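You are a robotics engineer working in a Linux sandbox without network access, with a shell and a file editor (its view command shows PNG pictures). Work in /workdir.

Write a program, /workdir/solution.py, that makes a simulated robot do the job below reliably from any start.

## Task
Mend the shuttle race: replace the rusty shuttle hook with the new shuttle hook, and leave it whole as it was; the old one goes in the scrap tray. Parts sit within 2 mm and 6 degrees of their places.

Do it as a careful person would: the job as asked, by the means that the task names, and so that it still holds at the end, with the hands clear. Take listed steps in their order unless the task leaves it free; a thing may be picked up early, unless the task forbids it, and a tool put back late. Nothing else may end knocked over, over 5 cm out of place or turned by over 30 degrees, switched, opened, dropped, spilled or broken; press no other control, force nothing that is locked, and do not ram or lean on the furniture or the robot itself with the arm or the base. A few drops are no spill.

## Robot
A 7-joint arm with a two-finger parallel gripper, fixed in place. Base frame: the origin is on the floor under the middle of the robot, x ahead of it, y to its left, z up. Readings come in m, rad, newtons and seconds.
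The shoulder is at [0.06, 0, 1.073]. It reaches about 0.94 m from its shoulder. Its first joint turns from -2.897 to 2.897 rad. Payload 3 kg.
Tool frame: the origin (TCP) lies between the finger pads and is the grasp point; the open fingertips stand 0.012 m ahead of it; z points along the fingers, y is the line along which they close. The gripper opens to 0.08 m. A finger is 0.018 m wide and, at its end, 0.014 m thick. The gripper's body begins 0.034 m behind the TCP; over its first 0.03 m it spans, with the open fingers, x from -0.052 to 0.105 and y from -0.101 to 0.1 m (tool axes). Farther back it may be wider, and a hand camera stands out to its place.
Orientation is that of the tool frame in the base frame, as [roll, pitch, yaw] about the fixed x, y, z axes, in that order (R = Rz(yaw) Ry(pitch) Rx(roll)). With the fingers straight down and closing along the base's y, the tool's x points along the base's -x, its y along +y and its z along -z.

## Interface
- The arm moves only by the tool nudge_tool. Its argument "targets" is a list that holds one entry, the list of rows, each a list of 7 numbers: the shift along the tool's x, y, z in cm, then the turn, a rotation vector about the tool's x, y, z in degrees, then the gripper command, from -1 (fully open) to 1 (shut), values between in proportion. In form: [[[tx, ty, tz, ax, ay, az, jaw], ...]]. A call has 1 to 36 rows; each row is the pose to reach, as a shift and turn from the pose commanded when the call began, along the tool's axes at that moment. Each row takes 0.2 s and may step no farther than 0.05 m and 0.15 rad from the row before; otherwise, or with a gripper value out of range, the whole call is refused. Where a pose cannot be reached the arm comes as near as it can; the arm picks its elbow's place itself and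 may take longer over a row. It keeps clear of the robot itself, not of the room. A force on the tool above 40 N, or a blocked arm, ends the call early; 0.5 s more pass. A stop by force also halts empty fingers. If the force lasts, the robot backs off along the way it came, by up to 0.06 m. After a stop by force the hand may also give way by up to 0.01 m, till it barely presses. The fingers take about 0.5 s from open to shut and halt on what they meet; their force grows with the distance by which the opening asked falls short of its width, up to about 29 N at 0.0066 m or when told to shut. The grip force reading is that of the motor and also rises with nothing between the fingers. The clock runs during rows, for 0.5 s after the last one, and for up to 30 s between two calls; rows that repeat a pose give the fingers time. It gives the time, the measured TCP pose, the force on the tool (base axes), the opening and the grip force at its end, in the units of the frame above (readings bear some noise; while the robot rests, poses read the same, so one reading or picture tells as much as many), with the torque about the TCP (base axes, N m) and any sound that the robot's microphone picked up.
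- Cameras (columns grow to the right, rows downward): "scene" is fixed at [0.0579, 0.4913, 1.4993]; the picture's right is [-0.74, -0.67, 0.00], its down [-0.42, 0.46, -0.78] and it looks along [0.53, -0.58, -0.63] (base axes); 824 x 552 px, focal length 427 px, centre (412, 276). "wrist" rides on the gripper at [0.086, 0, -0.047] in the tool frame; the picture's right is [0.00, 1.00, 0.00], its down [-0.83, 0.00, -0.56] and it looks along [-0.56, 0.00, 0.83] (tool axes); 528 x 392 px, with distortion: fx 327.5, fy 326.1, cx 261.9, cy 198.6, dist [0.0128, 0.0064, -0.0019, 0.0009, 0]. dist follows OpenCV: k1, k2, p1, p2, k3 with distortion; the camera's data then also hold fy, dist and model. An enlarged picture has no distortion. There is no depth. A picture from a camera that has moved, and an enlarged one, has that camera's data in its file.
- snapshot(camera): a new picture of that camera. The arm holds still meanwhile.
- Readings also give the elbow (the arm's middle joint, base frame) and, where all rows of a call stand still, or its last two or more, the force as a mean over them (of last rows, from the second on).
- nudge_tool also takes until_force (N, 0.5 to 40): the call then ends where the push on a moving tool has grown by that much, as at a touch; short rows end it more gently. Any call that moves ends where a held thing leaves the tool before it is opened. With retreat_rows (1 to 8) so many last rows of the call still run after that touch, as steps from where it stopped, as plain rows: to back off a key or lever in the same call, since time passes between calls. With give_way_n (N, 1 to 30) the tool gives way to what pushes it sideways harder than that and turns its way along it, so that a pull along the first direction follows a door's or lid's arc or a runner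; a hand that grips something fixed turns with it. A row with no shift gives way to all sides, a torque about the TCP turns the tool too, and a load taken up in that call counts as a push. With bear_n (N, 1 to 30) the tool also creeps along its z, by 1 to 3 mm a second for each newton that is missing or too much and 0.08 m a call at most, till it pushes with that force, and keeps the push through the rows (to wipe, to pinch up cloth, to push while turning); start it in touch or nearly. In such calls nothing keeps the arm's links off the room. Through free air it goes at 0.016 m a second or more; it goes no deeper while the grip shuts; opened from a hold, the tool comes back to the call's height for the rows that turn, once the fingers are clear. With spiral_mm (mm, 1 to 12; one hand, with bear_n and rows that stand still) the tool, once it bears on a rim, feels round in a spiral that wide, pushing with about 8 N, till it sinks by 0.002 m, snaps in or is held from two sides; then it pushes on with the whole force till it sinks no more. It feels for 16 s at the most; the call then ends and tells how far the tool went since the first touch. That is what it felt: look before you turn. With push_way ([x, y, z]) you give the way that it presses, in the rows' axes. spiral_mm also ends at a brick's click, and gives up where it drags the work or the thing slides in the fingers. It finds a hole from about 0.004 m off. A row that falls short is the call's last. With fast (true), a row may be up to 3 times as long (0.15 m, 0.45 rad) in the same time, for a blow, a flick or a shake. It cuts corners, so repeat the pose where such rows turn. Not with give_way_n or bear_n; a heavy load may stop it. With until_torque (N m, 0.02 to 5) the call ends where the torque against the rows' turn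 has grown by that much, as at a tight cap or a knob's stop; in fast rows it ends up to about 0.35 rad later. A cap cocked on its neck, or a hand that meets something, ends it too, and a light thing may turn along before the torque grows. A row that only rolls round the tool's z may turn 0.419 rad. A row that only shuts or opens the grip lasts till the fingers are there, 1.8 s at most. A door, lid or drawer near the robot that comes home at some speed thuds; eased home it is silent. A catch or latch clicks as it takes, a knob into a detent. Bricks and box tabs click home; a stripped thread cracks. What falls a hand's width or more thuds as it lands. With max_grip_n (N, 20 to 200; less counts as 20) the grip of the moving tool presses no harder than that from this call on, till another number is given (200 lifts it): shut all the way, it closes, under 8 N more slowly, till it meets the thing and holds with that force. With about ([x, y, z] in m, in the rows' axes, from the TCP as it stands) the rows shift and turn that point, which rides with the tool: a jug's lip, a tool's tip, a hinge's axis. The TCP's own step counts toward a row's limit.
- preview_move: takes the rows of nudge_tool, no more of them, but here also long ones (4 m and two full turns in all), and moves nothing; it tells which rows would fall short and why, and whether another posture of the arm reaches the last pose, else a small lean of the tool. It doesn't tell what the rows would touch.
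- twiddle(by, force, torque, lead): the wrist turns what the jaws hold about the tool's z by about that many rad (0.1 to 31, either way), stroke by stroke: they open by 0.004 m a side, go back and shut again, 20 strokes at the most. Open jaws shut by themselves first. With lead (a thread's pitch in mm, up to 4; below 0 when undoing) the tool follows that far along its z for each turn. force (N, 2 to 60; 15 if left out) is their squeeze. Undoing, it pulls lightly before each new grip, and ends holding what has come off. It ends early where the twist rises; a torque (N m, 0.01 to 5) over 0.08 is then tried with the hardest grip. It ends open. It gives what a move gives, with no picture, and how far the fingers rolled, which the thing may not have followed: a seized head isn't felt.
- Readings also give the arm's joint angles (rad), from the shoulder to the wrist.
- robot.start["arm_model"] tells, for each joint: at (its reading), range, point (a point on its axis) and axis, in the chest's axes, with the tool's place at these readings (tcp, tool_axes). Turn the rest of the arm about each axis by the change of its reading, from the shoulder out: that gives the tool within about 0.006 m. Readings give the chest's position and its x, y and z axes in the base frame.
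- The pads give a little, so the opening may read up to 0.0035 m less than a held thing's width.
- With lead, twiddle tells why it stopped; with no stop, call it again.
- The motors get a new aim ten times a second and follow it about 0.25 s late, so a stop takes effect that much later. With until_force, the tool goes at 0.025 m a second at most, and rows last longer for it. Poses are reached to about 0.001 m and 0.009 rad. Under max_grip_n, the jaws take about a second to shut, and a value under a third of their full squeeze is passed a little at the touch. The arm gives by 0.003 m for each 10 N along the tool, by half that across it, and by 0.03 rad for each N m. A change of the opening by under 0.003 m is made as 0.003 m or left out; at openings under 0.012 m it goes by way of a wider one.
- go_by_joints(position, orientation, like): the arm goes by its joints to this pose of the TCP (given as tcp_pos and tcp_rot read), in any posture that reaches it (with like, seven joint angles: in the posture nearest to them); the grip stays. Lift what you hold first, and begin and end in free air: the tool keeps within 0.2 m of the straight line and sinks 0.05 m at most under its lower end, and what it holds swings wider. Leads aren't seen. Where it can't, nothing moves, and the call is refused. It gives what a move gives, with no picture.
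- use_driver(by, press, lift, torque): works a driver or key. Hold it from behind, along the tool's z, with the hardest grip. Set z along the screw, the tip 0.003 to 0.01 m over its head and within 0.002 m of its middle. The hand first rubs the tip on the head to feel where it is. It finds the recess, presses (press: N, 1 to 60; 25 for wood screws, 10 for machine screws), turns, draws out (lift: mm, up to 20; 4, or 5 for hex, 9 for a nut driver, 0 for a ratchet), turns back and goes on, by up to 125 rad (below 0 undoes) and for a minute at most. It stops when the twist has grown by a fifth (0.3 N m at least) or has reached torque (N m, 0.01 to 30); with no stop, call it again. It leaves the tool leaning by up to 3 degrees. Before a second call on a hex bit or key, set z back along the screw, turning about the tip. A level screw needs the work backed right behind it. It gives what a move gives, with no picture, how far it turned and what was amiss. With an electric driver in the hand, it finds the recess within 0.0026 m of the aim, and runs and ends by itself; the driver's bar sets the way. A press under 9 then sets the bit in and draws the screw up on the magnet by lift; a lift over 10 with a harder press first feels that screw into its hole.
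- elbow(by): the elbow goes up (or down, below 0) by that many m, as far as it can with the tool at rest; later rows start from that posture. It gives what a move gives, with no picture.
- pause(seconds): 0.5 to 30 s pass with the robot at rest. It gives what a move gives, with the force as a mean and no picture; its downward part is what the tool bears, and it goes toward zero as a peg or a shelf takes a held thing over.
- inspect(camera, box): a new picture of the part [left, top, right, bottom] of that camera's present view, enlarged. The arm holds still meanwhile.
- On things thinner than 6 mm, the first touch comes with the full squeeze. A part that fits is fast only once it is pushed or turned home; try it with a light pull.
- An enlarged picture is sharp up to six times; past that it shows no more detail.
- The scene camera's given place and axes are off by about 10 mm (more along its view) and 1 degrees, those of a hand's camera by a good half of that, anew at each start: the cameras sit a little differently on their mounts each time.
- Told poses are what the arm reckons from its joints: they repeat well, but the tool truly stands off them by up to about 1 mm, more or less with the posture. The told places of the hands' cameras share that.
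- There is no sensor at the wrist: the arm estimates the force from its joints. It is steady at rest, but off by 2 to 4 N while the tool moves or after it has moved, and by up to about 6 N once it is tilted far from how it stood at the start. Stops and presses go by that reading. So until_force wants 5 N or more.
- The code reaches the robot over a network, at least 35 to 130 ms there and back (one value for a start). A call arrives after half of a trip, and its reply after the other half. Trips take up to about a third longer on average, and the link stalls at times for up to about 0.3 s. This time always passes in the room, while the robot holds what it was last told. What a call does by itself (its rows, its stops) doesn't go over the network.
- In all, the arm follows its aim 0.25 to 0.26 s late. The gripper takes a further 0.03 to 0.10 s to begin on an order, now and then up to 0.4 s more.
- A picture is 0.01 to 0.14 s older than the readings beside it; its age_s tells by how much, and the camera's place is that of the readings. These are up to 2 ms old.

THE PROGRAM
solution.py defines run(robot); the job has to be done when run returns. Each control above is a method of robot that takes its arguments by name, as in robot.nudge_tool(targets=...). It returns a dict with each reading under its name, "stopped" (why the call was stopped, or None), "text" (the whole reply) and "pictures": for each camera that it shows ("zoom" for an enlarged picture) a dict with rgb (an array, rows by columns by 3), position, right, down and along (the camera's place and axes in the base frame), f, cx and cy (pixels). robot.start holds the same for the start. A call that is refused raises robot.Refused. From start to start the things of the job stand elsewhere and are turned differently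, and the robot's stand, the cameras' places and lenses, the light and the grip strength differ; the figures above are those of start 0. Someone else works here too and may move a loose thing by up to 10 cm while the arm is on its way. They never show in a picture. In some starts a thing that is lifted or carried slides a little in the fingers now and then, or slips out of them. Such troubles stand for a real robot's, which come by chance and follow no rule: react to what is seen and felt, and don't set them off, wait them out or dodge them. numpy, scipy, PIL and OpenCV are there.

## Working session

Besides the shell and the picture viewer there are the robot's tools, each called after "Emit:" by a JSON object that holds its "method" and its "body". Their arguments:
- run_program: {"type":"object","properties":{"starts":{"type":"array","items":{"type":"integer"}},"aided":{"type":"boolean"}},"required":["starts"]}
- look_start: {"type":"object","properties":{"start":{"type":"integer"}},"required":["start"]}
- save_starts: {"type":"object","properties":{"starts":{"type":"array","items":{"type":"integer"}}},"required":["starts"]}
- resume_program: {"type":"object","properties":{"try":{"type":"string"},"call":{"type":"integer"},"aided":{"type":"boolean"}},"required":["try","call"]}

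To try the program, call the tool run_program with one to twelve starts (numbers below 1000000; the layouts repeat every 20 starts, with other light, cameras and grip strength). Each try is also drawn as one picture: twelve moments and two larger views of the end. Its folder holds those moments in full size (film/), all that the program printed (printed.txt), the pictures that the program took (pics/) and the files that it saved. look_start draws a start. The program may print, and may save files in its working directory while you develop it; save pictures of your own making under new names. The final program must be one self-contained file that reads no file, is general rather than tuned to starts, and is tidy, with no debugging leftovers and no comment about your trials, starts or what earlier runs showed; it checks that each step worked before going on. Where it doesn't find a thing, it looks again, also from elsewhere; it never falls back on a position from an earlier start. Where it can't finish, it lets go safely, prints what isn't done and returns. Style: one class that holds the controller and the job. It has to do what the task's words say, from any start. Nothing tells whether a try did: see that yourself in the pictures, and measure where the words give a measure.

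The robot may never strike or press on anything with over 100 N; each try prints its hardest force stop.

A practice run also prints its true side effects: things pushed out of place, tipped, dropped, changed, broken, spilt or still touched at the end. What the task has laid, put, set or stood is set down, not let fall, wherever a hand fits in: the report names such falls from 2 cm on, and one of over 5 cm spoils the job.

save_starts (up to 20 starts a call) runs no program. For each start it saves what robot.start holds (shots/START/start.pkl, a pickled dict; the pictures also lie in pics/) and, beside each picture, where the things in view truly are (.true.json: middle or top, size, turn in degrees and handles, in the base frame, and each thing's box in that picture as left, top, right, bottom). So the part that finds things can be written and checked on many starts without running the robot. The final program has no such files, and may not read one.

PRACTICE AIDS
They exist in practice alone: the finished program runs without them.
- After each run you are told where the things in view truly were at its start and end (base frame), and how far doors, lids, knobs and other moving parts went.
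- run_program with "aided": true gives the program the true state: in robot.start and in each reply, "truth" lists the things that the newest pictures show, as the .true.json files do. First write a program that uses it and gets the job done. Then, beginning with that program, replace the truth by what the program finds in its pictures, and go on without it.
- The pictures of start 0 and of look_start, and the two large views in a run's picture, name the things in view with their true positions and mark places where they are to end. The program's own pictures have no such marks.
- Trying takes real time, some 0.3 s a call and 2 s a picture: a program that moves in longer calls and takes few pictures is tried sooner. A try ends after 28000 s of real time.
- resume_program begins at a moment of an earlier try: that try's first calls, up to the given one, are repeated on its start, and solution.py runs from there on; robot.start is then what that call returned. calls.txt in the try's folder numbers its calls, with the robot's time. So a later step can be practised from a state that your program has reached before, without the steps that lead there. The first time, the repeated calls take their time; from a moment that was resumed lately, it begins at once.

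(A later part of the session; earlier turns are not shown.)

```bash
cd /workdir; cat src/e_arm.py src/f_find.py
```

```text
    # Arm

    def read(self, reply):
        """Take in the readings of a reply, and whether a snap fit was heard to take or to part."""
        self.tool = np.eye(4)
        self.tool[:3, :3] = Rotation.from_euler('xyz', reply['tcp_rot']).as_matrix()
        self.tool[:3, 3] = 1000 * np.asarray(reply['tcp_pos']) + self.bias
        self.opening = 1000 * reply['gripper_width']
        self.force, self.elbow = np.asarray(reply['force']), 1000 * np.asarray(reply['elbow'])
        heard = str(reply.get('heard'))
        if 'snap' in heard or 'pop' in heard:
            self.snapped = heard.rfind('snap') > heard.rfind('pop')

    def nudge(self, changes, **limits):
        """Run rows, each a pose in the tool's present axes. Tells whether they ran to their end."""
        rows = [[*(change[:3, 3] / 10).tolist(),
                 *Rotation.from_matrix(change[:3, :3]).as_rotvec(degrees=True).tolist(), self.jaw]
                for change in changes]
        reply = self.robot.nudge_tool(targets=[rows], **limits)
        self.read(reply)
        if self.held and self.opening < PARTS[self.held].width / 2:
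            name, self.held = self.held, None
            self.at[name] = self.tool @ self.grip
            raise RuntimeError(f'the {name} slipped out of the fingers')
        return not reply['stopped']

    def fingers(self, opening, **limits):
        """Open or shut the fingers to an opening."""
        self.jaw = 1 - opening / 40
        if abs(self.opening - opening) > 2:
            self.nudge([np.eye(4)] * 2, **limits)

    @staticmethod
    def bearing(pose):
        return np.degrees(np.arctan2(pose[1, 3] - SHOULDER[1], pose[0, 3] - SHOULDER[0]))

    def stance(self, pose):
        """A tool pose as place, heading and lean; the heading is counted within the last joint's range."""
        lean = np.array([pose[1, 2], -pose[0, 2]])
        lean *= tilt_of(pose) / (norm(lean) + 1e-12)
        heading, bearing = yaw_of(moved(pose, [0, 0, 0, *-lean, 0])), self.bearing(pose)
        return np.array([*pose[:3, 3], bearing + 45 + (heading - bearing - 45) % 360, *lean])

    @staticmethod
    def pose_of(stance):
        return moved(level(*stance[:4]) @ FINGERS_DOWN, [0, 0, 0, *stance[4:], 0])

    def path(self, start, goal, step):
        a, b = self.stance(start), self.stance(goal)
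        count = int(max(norm((b - a)[:3]) / step, norm((b - a)[3:]) / 6)) + 1
        return [self.pose_of(a + (b - a) * (k + 1) / count) for k in range(count)]

    def move(self, goal, step=25.0, feel=False):
        """A straight move; with feel it ends at the first touch. Tells whether it went all the way."""
        path = self.path(self.tool, goal, step)
        limits = {'until_force': 6.0} if feel else {}
        return all(self.nudge([inv(self.tool) @ pose for pose in path[k:k + 24]], **limits)
                   for k in range(0, len(path), 24))

    def rise(self, height, step, **limits):
        """Go straight up, or down, from the pose last commanded."""
        count = int(abs(height) / step) + 1
        return self.nudge([level(*self.tool[2, :3] * height * (k + 1) / count) for k in range(count)], **limits)

    def lower(self, depth, step=1.5):
        """Go straight down till something is touched. Tells whether the whole depth was free."""
        return self.rise(-depth, step, until_force=6.0)

    @staticmethod
    def at_height(pose, z):
        return level(0, 0, z - pose[2, 3]) @ pose

    def depth(self, pose):
        """How far below its TCP the hand, at a pose, reaches with what it holds."""
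        boxes = np.vstack([HAND_BOXES, self.finger_boxes(self.opening), *([box] for box in self.screens())])
        return (boxes * -pose[2, :3]).max(1).sum(1).max()

    def over(self, pose):
        """The pose above a grasp from which it is looked at."""
        return self.at_height(pose, max(pose[2, 3] + 45, self.table + CARRY_HEIGHT + 11 + self.depth(pose)))

    def travel(self, goal):
        """Rise, cross and come down to a goal; the hand turns over the mat's middle where that leaves more room."""
        clear = self.table + CARRY_HEIGHT + max(self.depth(self.tool), self.depth(goal))
        start, end = self.stance(self.tool), self.stance(goal)
        if norm((end - start)[:2]) < 4 and norm((end - start)[3:]) < 8:
            routes = [[end]]
        else:
            low = max(clear, min(start[2], end[2]))
            leave, arrive = start.copy(), end.copy()
            leave[2], arrive[2] = max(start[2], low), max(end[2], low)
            routes = [[leave, arrive, end]]
            for share in (0.3, 0.6, 1.0):
                for near in (leave, arrive):
                    hub = near[:2] + share * (self.mat[:2, 3] - near[:2])
                    routes.append([leave, [*hub, *leave[2:]], [*hub, *arrive[2:]], arrive, end])
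        plans = []
        for route in routes:
            stops = [self.tool] + [self.pose_of(np.array(stance)) for stance in route]
            legs = [(b, min(self.clearance(pose, self.tall, self.opening) for pose in self.path(a, b, 15)))
                    for a, b in zip(stops, stops[1:]) if not np.allclose(a, b, atol=1e-3)]
            plans.append((sum(max(0, 15 - room) ** 2 + 4 for _, room in legs), legs))
        for stop, room in min(plans, key=lambda plan: plan[0])[1]:
            if not self.move(stop, 20 if self.held else 30, feel=room < 12):
                raise RuntimeError('the hand met something on its way')
        if norm((goal - self.tool)[:3, 3]) > 20:
            raise RuntimeError('the arm fell short of its goal')

    def behind_mast(self):
        """Whether the camera mast stands between the forearm and the front of the robot."""
        forearm, mast = self.tool[:2, 3] - self.elbow[:2], MAST - self.elbow[:2]
        return self.tool[0, 3] < SHOULDER[0] and np.linalg.det([forearm, mast]) < 80 * norm(forearm)

    def pass_mast(self):
        """Bring the arm from behind the robot's camera mast to its front: away from it, over its top and down."""
        for bearing, reach, height, lean, joints in OVER_MAST:
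            hand = moved(level(reach, 0, height, 180) @ FINGERS_DOWN, [0, 0, 0, 0, -lean, 0])
            pose = level(*SHOULDER, bearing) @ hand
            try:
                self.read(self.robot.go_by_joints(
                    position=(pose[:3, 3] / 1000).tolist(), like=list(joints),
                    orientation=Rotation.from_matrix(pose[:3, :3]).as_euler('xyz').tolist()))
            except self.robot.Refused:
                continue
        if self.behind_mast() or tilt_of(self.tool) > 5:
            raise RuntimeError('the arm did not get past the mast')

    def look(self, pose=None, half=50.0):
        """A picture from the hand, enlarged to half mm round a pose. It also tells the readings' bias."""
        size = np.array([528, 392])
        box = np.array([0, 0, *size])
        if pose is not None:
            lens = self.robot.start['pictures']['wrist']
            x, y, z = self.to_camera(self, pose)[:3, 3]
            z = max(z, 30.0)
            extent = np.minimum(size * half * lens['f'] / z / size[1], size / 2)
            centre = np.clip([lens['cx'] + lens['f'] * x / z, lens['cy'] + lens['f'] * y / z], extent, size - extent)
            box = np.rint([*centre - extent, *centre + extent])
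        reply = self.robot.inspect(camera='wrist', box=[int(side) for side in box])
        view = self.view_of(reply['pictures']['zoom'], self.opening)
        self.bias += 0.2 * (view.tool - self.tool)[:3, 3]
        self.tool = view.tool
        return view

    # Room and reach

    def reach_margin(self, pose):
        """How far a tool pose lies within the reach of the arm and the range of its last joint."""
        wrist = pose[:3, 3] - 210.4 * pose[:3, 2] - SHOULDER
        along = wrist @ pose[:3, 2]
        stretch = np.hypot(along, norm(wrist - along * pose[:3, 2]) - 88)
        heading = self.stance(pose)[3] - self.bearing(pose)
        return min(719.4 - stretch, heading - 66, 384 - tilt_of(pose) * 0.7 - heading)

    def clearance(self, pose, points, *openings, cap=15.0):
        """The least distance from the hand, at a pose and its openings, to the points; below 0 where they meet."""
        points = carried(inv(pose), points)
        points = points[(abs(points[:, :2]) < 105 + cap).all(1) & (points[:, 2] < 12 + cap)]
        if not len(points):
            return cap
        boxes = np.vstack([HAND_BOXES, *map(self.finger_boxes, openings)])
        outside = np.maximum(boxes[:, None, 0] - points, points - boxes[:, None, 1])
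        return min(cap, (norm(np.maximum(outside, 0), axis=-1) + np.minimum(outside.max(-1), 0)).min())

    def obstacles(self, name, on_race=False):
        """Points on all that stands about, but for the named part and, for work on the race, what is seated."""
        points = [self.tall] + [carried(self.at['block'], piece) for piece in (PLATE_BULK, PLATE, POSTS, BLOCK[::3])]
        if not on_race:
            points.append(carried(self.at['block'], arc(25.5, 41, pitch=5)))
        if 'tray' in self.at:
            points.append(carried(self.at['tray'], TRAY_CORNERS))
        for other, pose in self.at.items():
            if other not in (name, 'block') and not (on_race and other in self.seated):
                points.append(carried(pose, THINGS[other].outline[::2]))
        return np.vstack(points)

    def seat(self, name):
        return self.at['block'] @ level(0, 0, PARTS[name].seat)

    def fitness(self, pose, name, points):
        """How well the hand fits at a pose: 0 with room all round, below -10 where it touches or can't reach."""
        return (self.clearance(pose, points, PARTS[name].width, PARTS[name].gape, cap=10) - 10
                + 5 * min(self.reach_margin(pose) - 3, self.reach_margin(self.over(pose)) - 1, 0))

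    def fits_race(self, name, grip):
        """Whether a part that is held so can be set into the race, and let go of there."""
        tool, part = self.seat(name) @ inv(grip), PARTS[name]
        return (tilt_of(tool) < 5 and self.fitness(tool, name, self.obstacles(name, True)) > -20
                and self.clearance(tool, carried(self.at['block'], POSTS), part.width, part.gape) > 1.5)

    @staticmethod
    def grip_on(part, heading, lean=0, shift=0):
        """The tool's pose on a part; the fingers may lean about their closing line, or be shifted across it."""
        return level(0, 0, part.grip + abs(lean) / 14, heading) @ moved(FINGERS_DOWN, [shift, 0, 0, 0, -lean, 0])

    def hemmed_in(self, name):
        """Whether the upright hand reaches a part beside the race, but has no room there at any heading."""
        part, points = PARTS[name], self.obstacles(name)
        tools = [self.at[name] @ self.grip_on(part, turn - 90) for turn in part.turns]
        rooms = [self.clearance(tool, points, part.width, part.gape) for tool in tools if self.reach_margin(tool) > 2]
        return not self.above_race(name) and max(rooms, default=1) < 1

    def plan_grasp(self, name, place):
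        """The tool pose that best takes a part and, if it is bound for the race, also sets it in."""
        part, pose = PARTS[name], self.at[name]
        here, there = self.obstacles(name, self.above_race(name)), self.obstacles(name, True)
        turns = {*part.turns, *(range(-180, 180, 6) if part.round else ())}
        awkward = tilt_of(pose) > TIPPED or self.hemmed_in(name)
        options = []
        for turn, (lean, shift) in product(sorted(turns), AWKWARD_HOLDS if awkward else [(0, 0)]):
            grip = self.grip_on(part, turn - 90, lean, shift)
            tool = pose @ grip
            if tool[2, 2] > -np.cos(np.radians(STEEPEST_GRASP)):
                continue
            fit = self.fitness(tool, name, here)
            merit = fit + 2 * min(fit + 9, 0) - abs(self.stance(tool)[3] - self.stance(self.tool)[3]) / 150
            merit -= 0 if awkward or turn in part.turns else 8
            merit -= sum(2 for failed in self.failed_turns if abs(wrap(turn - failed)) < 15)
            if awkward:
                merit -= tilt_of(tool) / 8 + abs(lean) / 12 + abs(shift)
                merit -= 5 * max(self.table + self.depth(tool) - tool[2, 3], 0)
            elif place == 'race' and not part.rolls or name in self.seated:
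                merit += max(self.fitness(self.seat(name) @ grip, name, there), -12) / 1.5 - abs(turn) / 50
                merit -= 0 if self.fits_race(name, inv(grip)) else 5
            options.append((merit, turn, tool))
        if not options:
            raise RuntimeError(f'the {name} leans too far to be taken')
        if max(self.reach_margin(option[2]) for option in options) < 2:
            return self.plan_stretch(name, here)
        _, self.turn, tool = max(options, key=lambda option: option[0])
        return tool

    def plan_stretch(self, name, points):
        """A grasp with the fingers leaning outward, for a part beyond the upright hand's reach."""
        part, pose = PARTS[name], self.at[name]
        points = np.vstack([points[norm(points[:, :2] - pose[:2, 3], axis=1) < 190],
                            carried(pose, part.outline[part.outline[:, 2] > 8])])
        bearing, options = self.bearing(pose), []
        for lean, side, short in product(range(6, 53, 2), range(-40, 11, 2), (0, 3)):
            tool = level(*pose[:3, 3], bearing + side) @ level(-short, 0, -0.5) @ self.grip_on(part, 0, lean)
            if self.reach_margin(tool) > 2:
                room = self.clearance(tool, points, part.gape, cap=6)
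                options.append((room - lean / 8 - short / 3 - abs(side) / 20, tool))
        if not options:
            raise RuntimeError(f'the {name} lies out of reach')
        return max(options, key=lambda option: option[0])[1]

    def gap_round(self, pose):
        """How near the block, at a pose, comes to the other things."""
        points = np.vstack([self.tall] + [carried(self.at[name], THINGS[name].outline)
                                          for name in self.at if name not in ('block', *self.seated)])
        return (abs(carried(inv(pose), points)[:, :2]) - PLATE_HALF).max(1).min()

    def block_may_go(self, pose):
        """Whether the block can be shifted to a pose: the race is open, and the place is free and within reach."""
        tool = level(*pose[:2, 3], self.table + PARTS['race ring'].rim, self.bearing(pose) + 180) @ FINGERS_DOWN
        return 'race ring' not in self.seated and self.gap_round(pose) > 3 and self.reach_margin(tool) > 3

    def plan_way_out(self, name, grasp):
        """Where to shift the block if it hems in the grasp of a part on the mat, else None."""
        def room(pose):
            return self.clearance(grasp, carried(pose, BLOCK), PARTS[name].gape, cap=8)

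        block = self.at['block']
        if room(block) > 1 or self.place_of(name) != 'mat':
            return None
        poses = [level(*polar(shift, angle, 0)) @ block for shift in (8, 16, 24) for angle in range(0, 360, 20)]
< truncated lines 269-456 >
...nv(self.at['block']) @ self.at[name])[:3, 3]
        return norm(offset[:2]) < 15 and offset[2] > PLATE_TOP and tilt_of(self.at[name]) < TIPPED

    def lies_clear(self, name):
        """Whether no other loose part lies on a part, under it or against it."""
        edges = {other: carried(self.at[other], PARTS[other].outline)[:, :2] for other in PARTS if other in self.at}
        return all(norm(edges[name][:, None] - edges[other], axis=-1).min() > 3
                   for other in edges if other not in (name, *self.seated))

    def place_of(self, name):
        """Where a part was last seen to rest: 'race', 'tray' or 'mat', else None."""
        pose = self.at[name]
        offset = inv(self.at['block'] @ level(0, 0, PARTS[name].seat)) @ pose
        square = not PARTS[name].rolls and (PARTS[name].round or abs(yaw_of(offset)) < 3.5)
        if norm(offset[:2, 3]) < 1.5 and abs(offset[2, 3]) < 1.9 and tilt_of(offset) < 2.5 and square:
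            return 'race'
        if (abs((inv(self.at['tray']) @ pose)[:3, 3]) < (32, 27, 12)).all():
            return 'tray'
        flat = abs(pose[2, 3] - self.table) < 2.5 and tilt_of(pose) < TIPPED
        return 'mat' if flat and self.lies_clear(name) else None

    def shows_scrap(self, view):
        """Whether a view shows the rusty hook inside the scrap tray, however it lies there."""
        image, shown, points = self.flat(view, self.at['tray'] @ level(0, 0, 12), 40, 1)
        rust = self.is_rusty(image + 5) & shown & (abs(points[..., :2]) < (37, 32)).all(-1)
        return cv2.morphologyEx(rust.astype('u1'), cv2.MORPH_OPEN, np.ones((3, 3), 'u1')).sum() > 650

    def measure(self, name):
        """Look at a part from where the hand is and bring its pose up to date; gives the name of its shape."""
        on_race = self.above_race(name)
        view = self.look(self.at['block'] @ level(0, 0, 38) if on_race else self.at[name], 42 if on_race else 45)
        if on_race:
            self.measure_block(view)
        pose, match = self.spot(view, name, self.at[name], 20)
        fits = [(pose, match, name)]
        if match < 0.62 or tilt_of(pose) > TIPPED or PARTS[name].rolls:
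            fits += self.spot_fallen(view, name, self.at[name], 20)
        sure = [fit for fit in fits if fit[1] > (0.65 if tilt_of(fit[0]) > TIPPED else 0.5)]
        if not sure:
            raise RuntimeError(f'the {name} is not where it was')
        pose, _, face = max(sure, key=lambda fit: fit[1] + 0.05 * (fit is fits[0]))
        self.note(face, pose)
        self.lost = None
        return face

    def measure_hold(self, view, lifted=True):
        """Bring the held part's pose in the hand up to date, as it may slide or tip. Tells whether it was made out."""
        part = PARTS[self.held]
        outline = self.with_foot(view, self.held, view.tool @ self.grip) if lifted else part.outline
        turn = 0.01 if part.round else 2

        def fit(slide, tip, spread):
            start = view.tool @ moved(np.eye(4), [0, 0, slide, 0, tip, 0]) @ self.grip
            pose, match = self.refine(view, outline, start, spread, axes=view.tool)
            return pose, match - 0.01 * abs(slide) - 0.003 * abs(tip)

        pose, match = max((fit(slide, 0, [0.3, 0.4, 0.6, 0.03, 0.7 if lifted else 0.1, turn])
                           for slide in (0, -1, 1, -2, 2)), key=lambda result: result[1])
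        if lifted and match < 0.55:
            pose, match = max([(pose, match + 0.05)] + [
                fit(slide, tip, [0.7, 0.5, 1.5, 0.3, 4, 2 * turn])
                for slide in (-2, 0, 2, 4, 6) for tip in (-12, -5, 0, 5, 12)], key=lambda result: result[1])
        if match > 0.35:
            self.grip = inv(view.tool) @ pose
        return match > 0.35

    # Getting to know the bench

    def mat_in(self, picture):
        """The middle of the green mat in a picture from any camera, or None."""
        axis = np.arange(-1000, 1000, 4.0)
        grid = np.stack([*np.meshgrid(axis, axis), np.full((len(axis), len(axis)), self.table)], -1)
        view = self.view_of(picture)
        to_camera = inv(view.tool @ MOUNT)
        pixels = self.pixels(view, to_camera, grid)
        green = self.is_green(self.sample(view, pixels)) & self.inside(view, pixels)
        green &= norm(grid - SHOULDER, axis=-1) > 350
        green = cv2.morphologyEx(green.astype('u1'), cv2.MORPH_OPEN, np.ones((4, 4), 'u1'))
        count, labels, stats, _ = cv2.connectedComponentsWithStats(green)
        if count < 2 or stats[1:, 4].max() * 16 < 15000:
            return None
        return cv2.minAreaRect(grid[labels == 1 + stats[1:, 4].argmax()][:, :2].astype('f4'))[0]

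    def overlook(self, middle, ahead, aside=0.0):
        """A tool pose high on the near side of a point, with the camera looking outward over it."""
        above = level(*middle, self.table + 312, self.bearing(level(*middle, 0)))
        ahead = min(ahead, 730 - norm(np.subtract(middle, SHOULDER[:2])))
        return above @ level(ahead, aside, 0, 180) @ FINGERS_DOWN

    def find_mat(self):
        """Find the mat in the scene picture, or else by sweeping the hand's camera round."""
        if not self.move(self.at_height(self.tool, max(self.tool[2, 3], self.table + 312))):
            raise RuntimeError('the hand met something on its way')
        middle, bearing = self.mat_in(self.robot.start['pictures']['scene']), self.bearing(self.tool)
        for turn in (0, 35, 70, 105, -35, -70):
            if middle is None:
                self.move(self.overlook(SHOULDER[:2] + polar(650, bearing + turn, 0)[:2], -200))
                middle = (self.mat_in(self.robot.snapshot(camera='scene')['pictures']['scene'])
                          or self.mat_in(self.robot.inspect(camera='wrist', box=[0, 0, 528, 392])['pictures']['zoom']))
        if middle is None:
            raise RuntimeError('the mat was not found')
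        self.mat = level(*middle, self.table)

    def overview(self):
        """A wide view of the mat, each time from another place."""
        self.travel(self.overlook(self.mat[:2, 3], *next(self.viewpoints)))
        return self.look()

    def side_view(self, pose, side):
        """A near view round a pose, with the camera to one side of it; 180 is the side of the shoulder."""
        bearing, reach = self.bearing(pose), min(norm(pose[:2, 3] - SHOULDER[:2]), 780)
        self.travel(level(*SHOULDER[:2], self.table + 120, bearing) @ level(reach, 0, 0, side) @ FINGERS_DOWN)
        return self.look(self.upright(pose, 20), 80)

    def find_fingers(self):
        """Place the camera on the hand by the look of the finger pads; gives the view that was used."""
        self.fingers(13)
        view = self.look(self.tool @ level(9, 0, 3), 26)
        outline, options = self.pad_outline(view.opening), []
        strips = [mirrored(line((view.opening / 2 + y, 5, 0), (view.opening / 2 + y, 8, 0))) for y in (6, 11.5)]
        for depth in range(-15, 16, 5):
            for pose in self.scan(view, outline, view.tool @ PAD_FACE @ level(0, 0, depth), 30, count=2):
                start = self.to_camera(view, pose)
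                shift, (match,) = self.align(lambda d: [(view, moved(start, [*d, 0, 0, 0]), outline)],
                                             [5, 5, 5], (1.5, 1, 0.6, 0.4, 0.3))
                face = moved(start, [*shift, 0, 0, 0])
                pad, steel = (self.sample(view, self.pixels(view, face, strip)[None]).mean(-1) for strip in strips)
                options.append((match * (steel > 1.5 * (pad + 5)).all(), face))
        match, face = max(options, key=lambda option: option[0])
        if match < 0.25:
            raise RuntimeError('the finger pads were not made out')
        self.lens = face @ inv(PAD_FACE)
        self.fingers(80)
        return view

    def calibrate(self, pad_views, race_views, reaches):
        """Fit the camera's mount and focal length, and the block's pose, to views of the pads and the whole race.

        Each view of the race starts from its own best fit; the shifts between the views are then fitted away.
        """
        lens, block = self.lens, self.at['block']
        race = np.vstack([BLOCK] + [PARTS[name].outline + [0, 0, PARTS[name].seat, 0, 0, 0]
                                    for name in ('race ring', 'bobbin case')])
        shown = [race[self.unhidden(view, block, race)] for view in race_views]
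        shifts = []
        for view in race_views:
            own, _ = self.best_fit(lambda start: self.refine(view, race, start, [3, 3, 1, 0.02, 0.02, 0.02]),
                                   [self.spot(view, 'block', block, 10, 0)[0]])
            shifts += list((own - block)[:3, 3])

        def changed(d):
            return (np.diag([1 + d[6] / 100, 1 + d[6] / 100, 1, 1]) @ moved(np.eye(4), d[:6]) @ lens,
                    moved(block, [*d[7:10], 0, 0, d[10]]))

        def sights(d):
            new_lens, new_block = changed(d)
            return ([(view, new_lens @ PAD_FACE, self.pad_outline(view.opening + d[11] * (view.opening < 70)))
                     for view in pad_views]
                    + [(view, new_lens @ inv(view.tool) @ level(*shift) @ new_block, outline)
                       for view, outline, shift in zip(race_views, shown, d[12:].reshape(-1, 3))])

        spread = [3, 3, 3, 1, 1, 1, 0.1, 5, 5, 5, 2, 0.3] + [0.2] * len(shifts)
        change, matches = self.align(sights, spread, reaches, np.array([0] * 12 + shifts))
        if min(matches[len(pad_views):]) < 0.4 or abs(change[12:]).max() > 1.5:
            raise RuntimeError('the views of the race do not agree')
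        self.lens, block = changed(change)
        self.set_block(block)
        self.table = block[2, 3]

    def find_race(self, view):
        """Find the whole race: the ring gives its place and the horn of the case its turn."""
        options = []
        for rise in (0, -15, 15):
            ring, ring_match = self.spot(view, 'race ring', self.upright(self.mat, 34 + rise), 220)
            case, _ = self.spot(view, 'bobbin case', ring @ level(0, 0, 4), 10)
            block, match = self.spot(view, 'block', case @ level(0, 0, -38), 10, 8)
            options.append(((match + ring_match) / 2 - abs(rise) / 300, block))
        match, block = max(options, key=lambda option: option[0])
        if match < 0.4:
            raise RuntimeError('the race was not found')
        self.at = {'block': block, **{name: block @ level(0, 0, PARTS[name].seat) for name in self.seated}}

    def map_mat(self, views):
        """Chart the mat, and the tall things round it."""
        green, self.mat = 0, self.upright(self.mat, 0)
        for view in views:
            image, shown, _ = self.flat(view, self.mat, 260, 2)
            green = green | (self.is_green(image) & shown)
        green = cv2.morphologyEx(green.astype('u1'), cv2.MORPH_OPEN, np.ones((5, 5), 'u1'))
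        _, labels, stats, _ = cv2.connectedComponentsWithStats(green)
        sizes = stats[:, 4] * (np.arange(len(stats)) > 0)
        outline = cv2.convexHull(np.argwhere((sizes > sizes.max() / 5)[labels])[:, ::-1].astype('i4'))
        self.free = cv2.fillConvexPoly(np.zeros_like(green), outline, 1)
        tall = self.tall_things(views, self.table)
        cells = (carried(inv(self.mat), tall)[:, :2] + 260) / 2
        self.tall = tall[[cv2.pointPolygonTest(outline, cell.tolist(), False) < 0 for cell in cells]]

    def over_support(self, pose):
        return any((abs((inv(self.at[name]) @ pose)[:2, 3]) < THINGS[name].outline[:, :2].max(0)).all()
                   for name in ('tray', 'block'))

    def search(self, view, name):
        """The best pose in a wide view for a thing on the mat, in the tray or on the block, and its match."""
        yaw = yaw_of(self.at.get(name, self.mat))
        options = [self.spot(view, name, level(*self.mat[:2, 3], self.table, yaw), 240,
                             {'block': 85, 'tray': 90}.get(name, 180))]
        if name in PARTS:
            options = [] if self.over_support(options[0][0]) else options
            for support, height, radius in (('tray', TRAY_FLOOR, 40), ('block', PLATE_TOP, 55),
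                                            ('block', PARTS[name].seat, 10), ('block', PARTS[name].rim, 15)):
                options.append(self.spot(view, name, level(*self.at[support][:2, 3], self.table + height, yaw), radius))
        return max(options, key=lambda fit: fit[1])

    def find_loose(self, views, name, patience=len(VIEWPOINTS)):
        """Search the views for a thing, and add views till it is found.

        Once the patience, a count of views, has run out, a part is also looked for as it may lie after a fall.
        """
        def merit(fit):
            astray = norm((fit[0] - self.lost)[:2, 3]) - 130 if name in PARTS and self.lost is not None else 0
            return fit[1] - max(astray, 0) / 500

        fits = []
        for index in range(len(VIEWPOINTS)):
            if index == len(views):
                views.append(self.overview())
            fallen = index >= patience
            fits += [(*self.search(views[index], face), face) for face in (faces(name) if fallen else [name])]
            if fallen:
                near = self.side_view(self.lost, 90 + 90 * (index % 4))
                fits += [(pose, match - 0.05 * (tilt_of(pose) > 1), face)
                         for pose, match, face in self.spot_fallen(near, name, self.lost, 70)]
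            pose, _, face = best = max(fits, key=merit)
            if index and merit(best) > (0.5 if name == 'block' else 0.62):
                return self.set_block(pose) if name == 'block' else self.note(face, pose)
        raise RuntimeError(f'the {name} was not found')

    def survey(self):
        """Find the bench and the things on it, and calibrate the hand's camera."""
        self.lens, self.table = inv(MOUNT), BENCH_HEIGHT
        if self.behind_mast() or tilt_of(self.tool) > 5:
            self.pass_mast()
        self.find_mat()
        self.travel(self.overlook(self.mat[:2, 3], *VIEWPOINTS[0]))
        narrow = self.find_fingers()
        views = [self.overview() for _ in range(5)]
        self.find_race(views[0])
        self.calibrate([narrow, views[0]], views[:4], (3, 2, 1.5, 1, 0.6, 0.4, 0.3))
        self.map_mat(views)
        above = self.over(self.plan_grasp('bobbin case', 'mat'))
        inward = np.array(polar(1, self.bearing(above) + 180, 0))
        close = []
        for shift in (90 * inward + [0, 0, 110], 45 * inward, 22 * above[:3, 0] - [0, 0, 22], np.zeros(3)):
            self.travel(level(*shift) @ above)
            close.append(self.look(self.at['block'] @ level(0, 0, 38), 48))
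        fits = [self.spot(close[-1], 'block', self.upright(self.at['block'], rise), 20, 15) for rise in range(-8, 9, 2)]
        self.set_block(max(fits, key=lambda fit: fit[1])[0])
        self.calibrate([narrow, views[0]], close, (0.6, 0.4, 0.3, 0.3))
        for name in ('tray', 'new hook'):
            self.find_loose(views, name)
```

```bash
cd /workdir; cat src/g_job.py; cat dev/res.py dev/tail.py
```

```text
    # The job

    def approach(self, name, place):
        """Stand over a part as it will be gripped and measure it; gives the name of its shape, and the grasp."""
        self.travel(self.over(self.plan_grasp(name, place)))
        for _ in range(2):
            name = self.measure(name)
            grasp = self.plan_grasp(name, place)
            change = self.stance(self.over(grasp)) - self.stance(self.tool)
            if self.place_of(name) == place or max(norm(change[:3]), norm(change[3:])) < 12:
                break
            self.travel(self.over(grasp))
        return name, grasp

    def close_on(self, name, grasp):
        """Come down to a grasp by feel and shut the fingers gently."""
        self.fingers(PARTS[name].gape)
        tight = self.clearance(grasp, self.obstacles(name, self.above_race(name)), self.opening) < 5
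        if not self.move(level(0, 0, 16) @ grasp, 15, feel=tight) or not self.move(grasp, 4, feel=True):
            if self.tool[2, 3] > grasp[2, 3] + 2.5:
                raise RuntimeError(f'the fingers met something over the {name}')
        self.fingers(0, max_grip_n=20)

    def shift_block(self, pose):
        """Take the block by the open race, as one takes the ring, and set it down at a pose nearby."""
        name, ring = 'race ring', PARTS['race ring']
        points, heading = self.obstacles(name, True), self.stance(self.tool)[3]
        grip = max((self.grip_on(ring, turn - 90) for turn in ring.turns),
                   key=lambda grip: self.fitness(self.seat(name) @ grip, name, points)
                   - abs(self.stance(self.seat(name) @ grip)[3] - heading) / 150)
        self.travel(self.over(self.seat(name) @ grip))
        self.measure_block(self.look(self.seat(name), 45))
        self.close_on(name, self.seat(name) @ grip)
        goal = pose @ inv(self.at['block']) @ self.tool
        if self.opening > ring.width / 2 and self.rise(10, 1.5, max_grip_n=200):
            self.move(level(0, 0, 5) @ goal, 3)
            self.lower(self.tool[2, 3] - goal[2, 3] + 4)
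            self.set_block(pose)
        self.fingers(ring.gape)
        self.move(self.over(self.tool), 10)
        self.measure_block(self.look(self.seat(name), 45))

    def pick(self, name, grasp):
        """Take a part, see how it sits in the fingers and lift it clear."""
        part = PARTS[name]
        self.close_on(name, grasp)
        if abs(self.opening - part.width) > 2.5:
            self.fingers(part.gape)
            raise RuntimeError(f'the fingers missed the {name}')
        view = self.look(self.at[name] @ level(0, 0, 8), 32)
        self.held, self.grip, self.snapped = name, inv(self.tool) @ self.at[name], False
        self.grip[1, 3] = 0
        self.measure_hold(view, lifted=False)
        if not self.pull_free():
            self.let_go()
            raise RuntimeError(f'the {name} does not come off')
        if name in self.seated:
            self.seated.remove(name)
        if not self.rise(max(self.table + CARRY_HEIGHT + self.depth(self.tool) - self.tool[2, 3], 2), 6):
            raise RuntimeError(f'the {name} did not lift off')

    def pull_free(self):
        """Lift the held part a little, and put it back if the block comes with it. Tells whether it is free."""
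        unloaded = self.force[2]
        for _ in range(3):
            self.rise(8.5, 1.5, max_grip_n=200)
            if unloaded - self.force[2] < 9:
                return True
            self.rise(-8.5, 3)
        return False

    def hover(self, pose):
        """Carry the held part over a pose; gives a view of both."""
        self.travel(self.at_height(pose, self.table + CARRY_HEIGHT) @ inv(self.grip))
        middle = (pose[:3, 3] + (self.tool @ self.grip)[:3, 3] + [0, 0, 10]) / 2
        view = self.look(level(*middle), 25 + 0.6 * (self.table + CARRY_HEIGHT - pose[2, 3]))
        self.measure_hold(view)
        return view

    def let_go(self):
        name, self.held = self.held, None
        self.at[name] = self.tool @ self.grip
        self.fingers(PARTS[name].gape)
        self.move(self.over(self.tool), 10)

    def set_down(self, pose, slack=3.0):
        """Lower the held part to a pose on a flat support and let go, unless it stops more than slack short of it."""
        name, goal = self.held, pose @ inv(self.grip)
        if self.move(level(0, 0, 35) @ goal, 15) and self.move(level(0, 0, 4) @ goal, 5, feel=True):
            self.lower(self.tool[2, 3] - goal[2, 3] + 0.5)
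        if self.tool[2, 3] > goal[2, 3] + slack:
            return False
        self.let_go()
        self.at[name] = self.upright(self.at[name], pose[2, 3] - self.table)
        return True

    def park(self):
        """Set the held part down on the mat, at a spot that is seen to be bare."""
        name, free, slack = self.held, self.free.copy(), 3.0
        for _ in range(8):
            pose = self.plan_parking(name, free.copy())
            view = self.hover(pose)
            area = np.vstack([PARTS[name].outline * [share, share, 0, 1, 1, 1] for share in (0.4, 0.8, 1.1)])
            area = area[self.unhidden(view, pose, area, self.screens())]
            pixels = self.pixels(view, self.to_camera(view, pose), area)
            if not len(area) or self.is_green(self.sample(view, pixels[None])).mean() > 0.95:
                if self.set_down(pose, slack):
                    return
                slack += 10
            cell = np.rint((inv(self.mat) @ pose)[:2, 3] / 2).astype(int) + len(free) // 2
            cv2.circle(free, cell.tolist(), 10, 0, -1)
        raise RuntimeError(f'no bare spot was found for the {name}')

    def turn_over(self):
        """Right the held part on a roomy spot, by quarter turns from a hand that leans back to one that leans ahead."""
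        name, part = self.held, PARTS[self.held]
        self.park()
        rolls = [self.at[name] @ hand for hand in part.rolls]
        self.travel(self.over(rolls[0]))
        self.move(level(0, 0, 16) @ rolls[0], 15)
        for take, leave in zip(rolls[::2], rolls[1::2]):
            self.move(take, 4, feel=True)
            self.fingers(0, max_grip_n=20)
            if self.opening < part.width - 3:
                break
            self.rise(15, 3)
            self.move(level(0, 0, 15) @ leave)
            self.lower(19)
            self.fingers(part.width + 5)
        self.fingers(part.gape)
        self.move(self.over(self.tool), 10)
        self.note(faces(name)[0], self.at[name])

    def scrap(self):
        """Set the held part down in the middle of the scrap tray."""
        name = self.held
        for _ in range(3):
            middle, yaw = self.at['tray'][:2, 3], yaw_of(self.tool @ self.grip)
            points = self.obstacles(name)
            poses = {turn: level(*middle, self.table + TRAY_FLOOR, yaw + turn) for turn in range(-180, 180, 10)}
            pose = poses[max(poses, key=lambda turn: self.fitness(poses[turn] @ inv(self.grip), name, points)
                             - abs(turn) / 40)]
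            self.hover(pose)
            self.at['tray'], match = self.spot(self.look(), 'tray', self.at['tray'], 25, 15)
            if match < 0.4:
                raise RuntimeError('the scrap tray is not where it was')
            if norm(self.at['tray'][:2, 3] - middle) < 6 and self.set_down(pose, 6):
                return
        raise RuntimeError(f'the {name} does not go into the scrap tray')

    def line_up(self, pose):
        """Bring the held part to a pose as exactly as the arm allows."""
        self.move(pose @ inv(self.grip), 5, feel=True)
        for _ in range(3):
            if not self.measure_hold(self.look(pose @ level(0, 0, 8), 32)):
                raise RuntimeError(f'the {self.held} has shifted in the fingers')
            error = (pose - self.tool @ self.grip)[:3, 3] * [1, 1, 0]
            if norm(error) < 0.45:
                return
            self.nudge([level(*0.7 * error @ self.tool[:3, :3])])

    def off_seat(self):
        """How far the held part is from its seat, in the block's axes."""
        return (inv(self.seat(self.held)) @ self.tool @ self.grip)[:3, 3]

    def insert(self):
        """Set the held part into the race; after a miss it is measured anew and aimed a little to one side."""
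        name, part = self.held, PARTS[self.held]
        for x, y in ((0, 0), (0, 0), (0.4, -0.4), (-0.4, 0.4), (0.4, 0.4), (-0.4, -0.4)):
            self.measure_block(self.hover(self.seat(name)))
            if not self.fits_race(name, self.grip):
                return self.park()
            mouth = self.at['block'] @ level(0, HOOK_AIM if name == 'new hook' else 0, part.rim + 3)
            if name == 'bobbin case':
                mouth[:2, 3] = self.at['bobbin'][:2, 3]
            self.line_up(mouth @ level(x, y, 0))
            self.lower(self.off_seat()[2] + 1)
            if self.off_seat()[2] > 2.5 and part.press:
                self.nudge([np.eye(4)] * 2, bear_n=9, spiral_mm=3)
            if self.off_seat()[2] < 2.5:
                return self.settle()
            if not self.pull_free():
                self.let_go()
                raise RuntimeError(f'the {name} has jammed')
        raise RuntimeError(f'the {name} does not go into the race')

    def settle(self):
        """Let go of a part that has gone in; the case first draws the bobbin to the middle."""
        name = self.held
        if name == 'bobbin case' and norm(self.off_seat()[:2]) > 0.8 and not self.snapped:
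            self.rise(2.5, 1.5)
            self.line_up(level(0, 0, 3.5) @ self.seat(name))
            self.lower(4.5)
        self.let_go()
        self.at[name] = self.seat(name)
        self.seated.append(name)

    def press_home(self, name):
        """Push a snap fit home with both fingertips. Tells whether the part now holds as it should."""
        if not PARTS[name].press:
            return True
        opening, top = PARTS[name].press
        for _ in range(2):
            if not self.snapped:
                self.fingers(opening)
                self.move(level(*self.at[name][:3, 3] + [0, 0, top + 17], yaw_of(self.tool)) @ FINGERS_DOWN, 10)
                self.lower(5)
                self.nudge([np.eye(4)] * 8, bear_n=30, give_way_n=3)
                self.rise(30, 6)
        return self.snapped

    def deliver(self, place):
        """Take the held part to a place; one that is held unfit for the race is first set down to be taken anew."""
        if place == 'tray':
            self.scrap()
        elif place == 'race' and PARTS[self.held].rolls:
            self.turn_over()
        elif place == 'race' and self.fits_race(self.held, self.grip):
            self.insert()
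        else:
            self.park()

    def recover(self, name):
        """After a setback: get clear, set down what is held, and look over the whole mat again.

        Tells whether the step is done after all, with the rusty hook in the scrap tray.
        """
        if self.held:
            self.park()
        self.move(self.over(self.tool), 10)
        self.fingers(80)
        views = []
        for thing in ('block', 'tray'):
            self.find_loose(views, thing)
        if 'rusty' in name and any(map(self.shows_scrap, views)):
            self.note(name, self.at['tray'] @ level(0, 0, TRAY_FLOOR))
            self.lost = None
            return True
        if name not in self.seated:
            misled = self.lost is not None
            self.lost = self.lost if misled else self.at[name]
            self.find_loose(views, name, patience=0 if misled else 2)
        return False

    def bring(self, name, place):
        """Bring a part to its place, and see that it lies there. A block that was set aside for it is set back."""
        trouble, home, self.failed_turns = None, None, []
        for _ in range(16):
            try:
                if trouble and self.recover(self.lying(name)):
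                    return
                trouble = None
                name, grasp = self.approach(self.lying(name), place)
                if self.place_of(name) == place and (place != 'race' or self.press_home(name)):
                    if home is None or not self.block_may_go(home):
                        return
                    aside, home = home, None
                else:
                    aside = self.plan_way_out(name, grasp)
                    home = self.at['block'] if home is None and aside is not None else home
                if aside is None:
                    self.pick(name, grasp)
                    self.deliver(place)
                else:
                    self.shift_block(aside)
            except self.troubles as setback:
                trouble = setback
                self.failed_turns.append(self.turn)
                print(f'Setback: {setback}.')
        raise RuntimeError(trouble or f'the {name} does not come to rest in its place')

    def withdraw(self):
        """Set down whatever is still held and take the hand away."""
        if self.held:
            try:
                self.park()
            except self.troubles:
                if self.held:
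                    self.lower(min(self.tool[2, 3] - self.table, 140), 4)
                    self.let_go()
        if self.mat is not None:
            self.move(self.at_height(self.tool, max(self.tool[2, 3], self.table + 100)), 10)
            self.travel(self.overlook(self.mat[:2, 3], -135))

    def prepare(self):
        """Survey the bench; each new attempt looks from other places."""
        for _ in range(3):
            try:
                return self.survey()
            except self.troubles as setback:
                print(f'Setback: {setback}.')
        raise RuntimeError('the bench was not made out')

    def mend(self):
        """Do the steps in their order, and tell what is left if one can't be done."""
        left = list(STEPS)
        try:
            self.prepare()
            while left:
                self.bring(*left[0])
                left.pop(0)
            print('The new hook is in, the race is whole again and the rusty hook lies in the scrap tray.')
        except self.troubles as trouble:
            print(f'Stopped: {trouble}. Not done:', ', '.join(f'{name} to the {place}' for name, place in left))
        try:
            self.withdraw()
        except self.troubles as trouble:
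            print(f'The hand could not withdraw: {trouble}.')


def run(robot):
    ShuttleRace(robot).mend()


def resumed(robot, state):
    spy = Spy(robot); s = Dev.__new__(Dev); s.meta = []; s.log = spy.log
    ShuttleRace.__init__(s, spy)
    for k, v in pickle.load(open('/workdir/runs/' + state, 'rb')).items(): setattr(s, k, v)
    spy.start = dict(robot.start); spy.start['pictures'] = {'wrist': dict(f=327.5, cx=261.9, cy=198.6)}
    s.jaw = 1 - s.opening / 40
    def say(*a, **k):
        if 'file' in k: return _print(*a, **k)
        spy.log('PRINT', *a); _print(*a)
    globals()['print'] = say
    return s


import pickle, traceback, time as _time
np.set_printoptions(precision=2, suppress=True, linewidth=200)
def _xyz(T): return '[%.1f %.1f %.1f y%.1f t%.1f]' % (*T[:3, 3], yaw_of(T), tilt_of(T))
TRUE = {'new hook': 'new shuttle hook', 'rusty hook': 'rusty shuttle hook', 'block': 'race block', 'tray': 'scrap tray', 'bobbin': 'green bobbin'}
class Spy:
    def __init__(s, robot):
        s.r = robot; s.start = robot.start; s.Refused = robot.Refused; s.n = 0; s.truth = {}; s.last = robot.start; s.f = open('log.txt', 'w'); s.t = 0
    def log(s, *a): print('%3d %5.1f' % (s.n, s.t), *a, file=s.f, flush=True)
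    def __getattr__(s, k):
        fn = getattr(s.r, k)
        def call(**kw):
            s.n += 1; r = fn(**kw); s.last = r; s.t = r.get('time', s.t)
            t = r.get('truth')
            if t:
                if isinstance(t, dict): t = t.get('things') or sum([(v['things'] if isinstance(v, dict) else v) for v in t.values()], [])
                s.truth = {x['name']: x for x in t}
            if k == 'nudge_tool':
                rows = kw['targets'][0]
                s.log('   nudge', len(rows), np.array(rows[-1]) * [10, 10, 10, 1, 1, 1, 1], 'feel' if 'until_force' in kw else 'SPIRAL' if 'spiral_mm' in kw else '', '->', 1000 * np.array(r['tcp_pos']), 'F', r['force'], 'w', round(1000 * r['gripper_width'], 1), (r['stopped'] or '')[:70], r.get('heard') or '')
            return r
        return call
class Dev(ShuttleRace):
    def __init__(s, robot):
        s.meta = []; ShuttleRace.__init__(s, robot); s.log = robot.log
    def look(s, pose=None, half=50.0):
        v = ShuttleRace.look(s, pose, half); v.n = s.robot.n; v.truth = s.robot.truth
        v.rec = dict(n=v.n, opening=v.opening, truth=v.truth, lens=s.lens, table=s.table, held=s.held, grip=s.grip, at=dict(s.at), seated=list(s.seated), fits=[]); s.meta.append(v.rec)
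        s.log('  look', _xyz(s.tool)); return v
    def true(s, v, name):
        name = name.removeprefix('upturned '); t = v.truth.get(TRUE.get(name, name))
        if not t: return ''
        c = 1000 * np.array(t['centre']); T = level(c[0], c[1], 1000 * t['foot_top_z'][0], t['yaw']) @ level(0, -4.2 if 'hook' in name else -12.3 if 'case' in name else 0, 0)
        return 'TRUE ' + _xyz(T)[:-5] + 't%s]' % t['tilt']
    def spot(s, v, name, about, radius, swing=180):
        p, m = ShuttleRace.spot(s, v, name, about, radius, swing); v.rec['fits'].append((name, p, m))
        rel = 'rel ' + _xyz(inv(s.at['block']) @ p) if 'block' in s.at and norm((p - s.at['block'])[:2, 3]) < 20 else ''
        s.log(' spot', v.n, name, radius, _xyz(p), 'm %.2f' % m, rel, s.true(v, name)); return p, m
    def spot_tipped(s, v, name, about, radius):
        p, m = ShuttleRace.spot_tipped(s, v, name, about, radius); v.rec['fits'].append((name, p, m))
        s.log(' tipped', v.n, name, radius, _xyz(p), 'm %.2f' % m, s.true(v, name)); return p, m
    def refine(s, *a, **k):
        r = ShuttleRace.refine(s, *a, **k); s.recent = getattr(s, 'recent', [])[-40:] + [r]; return r
    def measure_hold(s, v, lifted=True):
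        g = s.grip; s.recent = []
        try: return ShuttleRace.measure_hold(s, v, lifted)
        finally:
            m = max([r[1] for r in s.recent] or [0]); wide = len(s.recent) > 5; v.rec['fits'].append((s.held, v.tool @ s.grip, m))
            s.log(' hold', v.n, 'WIDE %.2f' % max(r[1] for r in s.recent[:5]) if wide else '', s.held, 'grip', s.grip[:3, 3], 'change', (s.grip - g)[:3, 3], Rotation.from_matrix(s.grip[:3, :3] @ g[:3, :3].T).as_rotvec(degrees=True), 'm %.2f' % m, _xyz(v.tool @ s.grip), s.true(v, s.held))
    def calibrate(s, a, b, c):
        ShuttleRace.calibrate(s, a, b, c); k = norm(s.lens[0, :3]); c = inv(np.diag([1 / k, 1 / k, 1, 1]) @ s.lens)
        s.log(' CAL', (c - MOUNT)[:3, 3], Rotation.from_matrix(MOUNT[:3, :3].T @ c[:3, :3]).as_rotvec(degrees=True), 'f %.2f' % (100 * k - 100), _xyz(s.at['block']), s.true(b[-1], 'block'))
    def lower(s, depth, step=1.5):
        r = ShuttleRace.lower(s, depth, step)
        if s.held: s.log(' lower', s.held, r, 'rel', _xyz(inv(s.seat(s.held)) @ s.tool @ s.grip))
        return r
    def pick(s, name, grasp):
        s.log('PICK', name, _xyz(grasp), 'turn %.0f' % wrap(yaw_of(grasp) - yaw_of(s.at[name]) + 90), 'room %.1f reach %.1f' % (s.clearance(grasp, s.obstacles(name, s.above_race(name)), PARTS[name].gape), s.reach_margin(grasp)))
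        return ShuttleRace.pick(s, name, grasp)
    def set_down(s, pose, *a):
        t = pose @ inv(s.grip); s.log('SET', s.held, _xyz(pose), 'room %.1f reach %.1f' % (s.clearance(t, s.obstacles(s.held), PARTS[s.held].gape), s.reach_margin(t)))
        return ShuttleRace.set_down(s, pose, *a)
    def shift_block(s, pose):
        s.log('SLIDE', _xyz(s.at['block']), '->', _xyz(pose)); return ShuttleRace.shift_block(s, pose)
    def turn_over(s):
        s.log('TURN', s.held); ShuttleRace.turn_over(s)
    def recover(s, name):
        s.log('RECOVER', name); return ShuttleRace.recover(s, name)
    def bring(s, name, place):
        s.log('BRING', name, place); ShuttleRace.bring(s, name, place)
        pickle.dump({k: getattr(s, k) for k in ('lens', 'table', 'at', 'seated', 'mat', 'free', 'tall', 'bias')}, open('state%d.pkl' % s.robot.n, 'wb'))
_print = print
def run(robot):
    spy = Spy(robot); s = Dev(spy); t0 = _time.time()
    def say(*a, **k):
        if 'file' in k: return _print(*a, **k)
        spy.log('PRINT', *a); _print(*a)
    globals()['print'] = say
    try: s.mend()
    except Exception: spy.log(traceback.format_exc()); _print(traceback.format_exc()[-600:])
    pickle.dump(dict(meta=s.meta, mat=s.mat, free=s.free, tall=s.tall, lens=s.lens, table=s.table), open('meta.pkl', 'wb'))
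    _print('calls', spy.n, 'pics', len(s.meta), 'robot s', round(spy.t), 'real s', round(_time.time() - t0))
```

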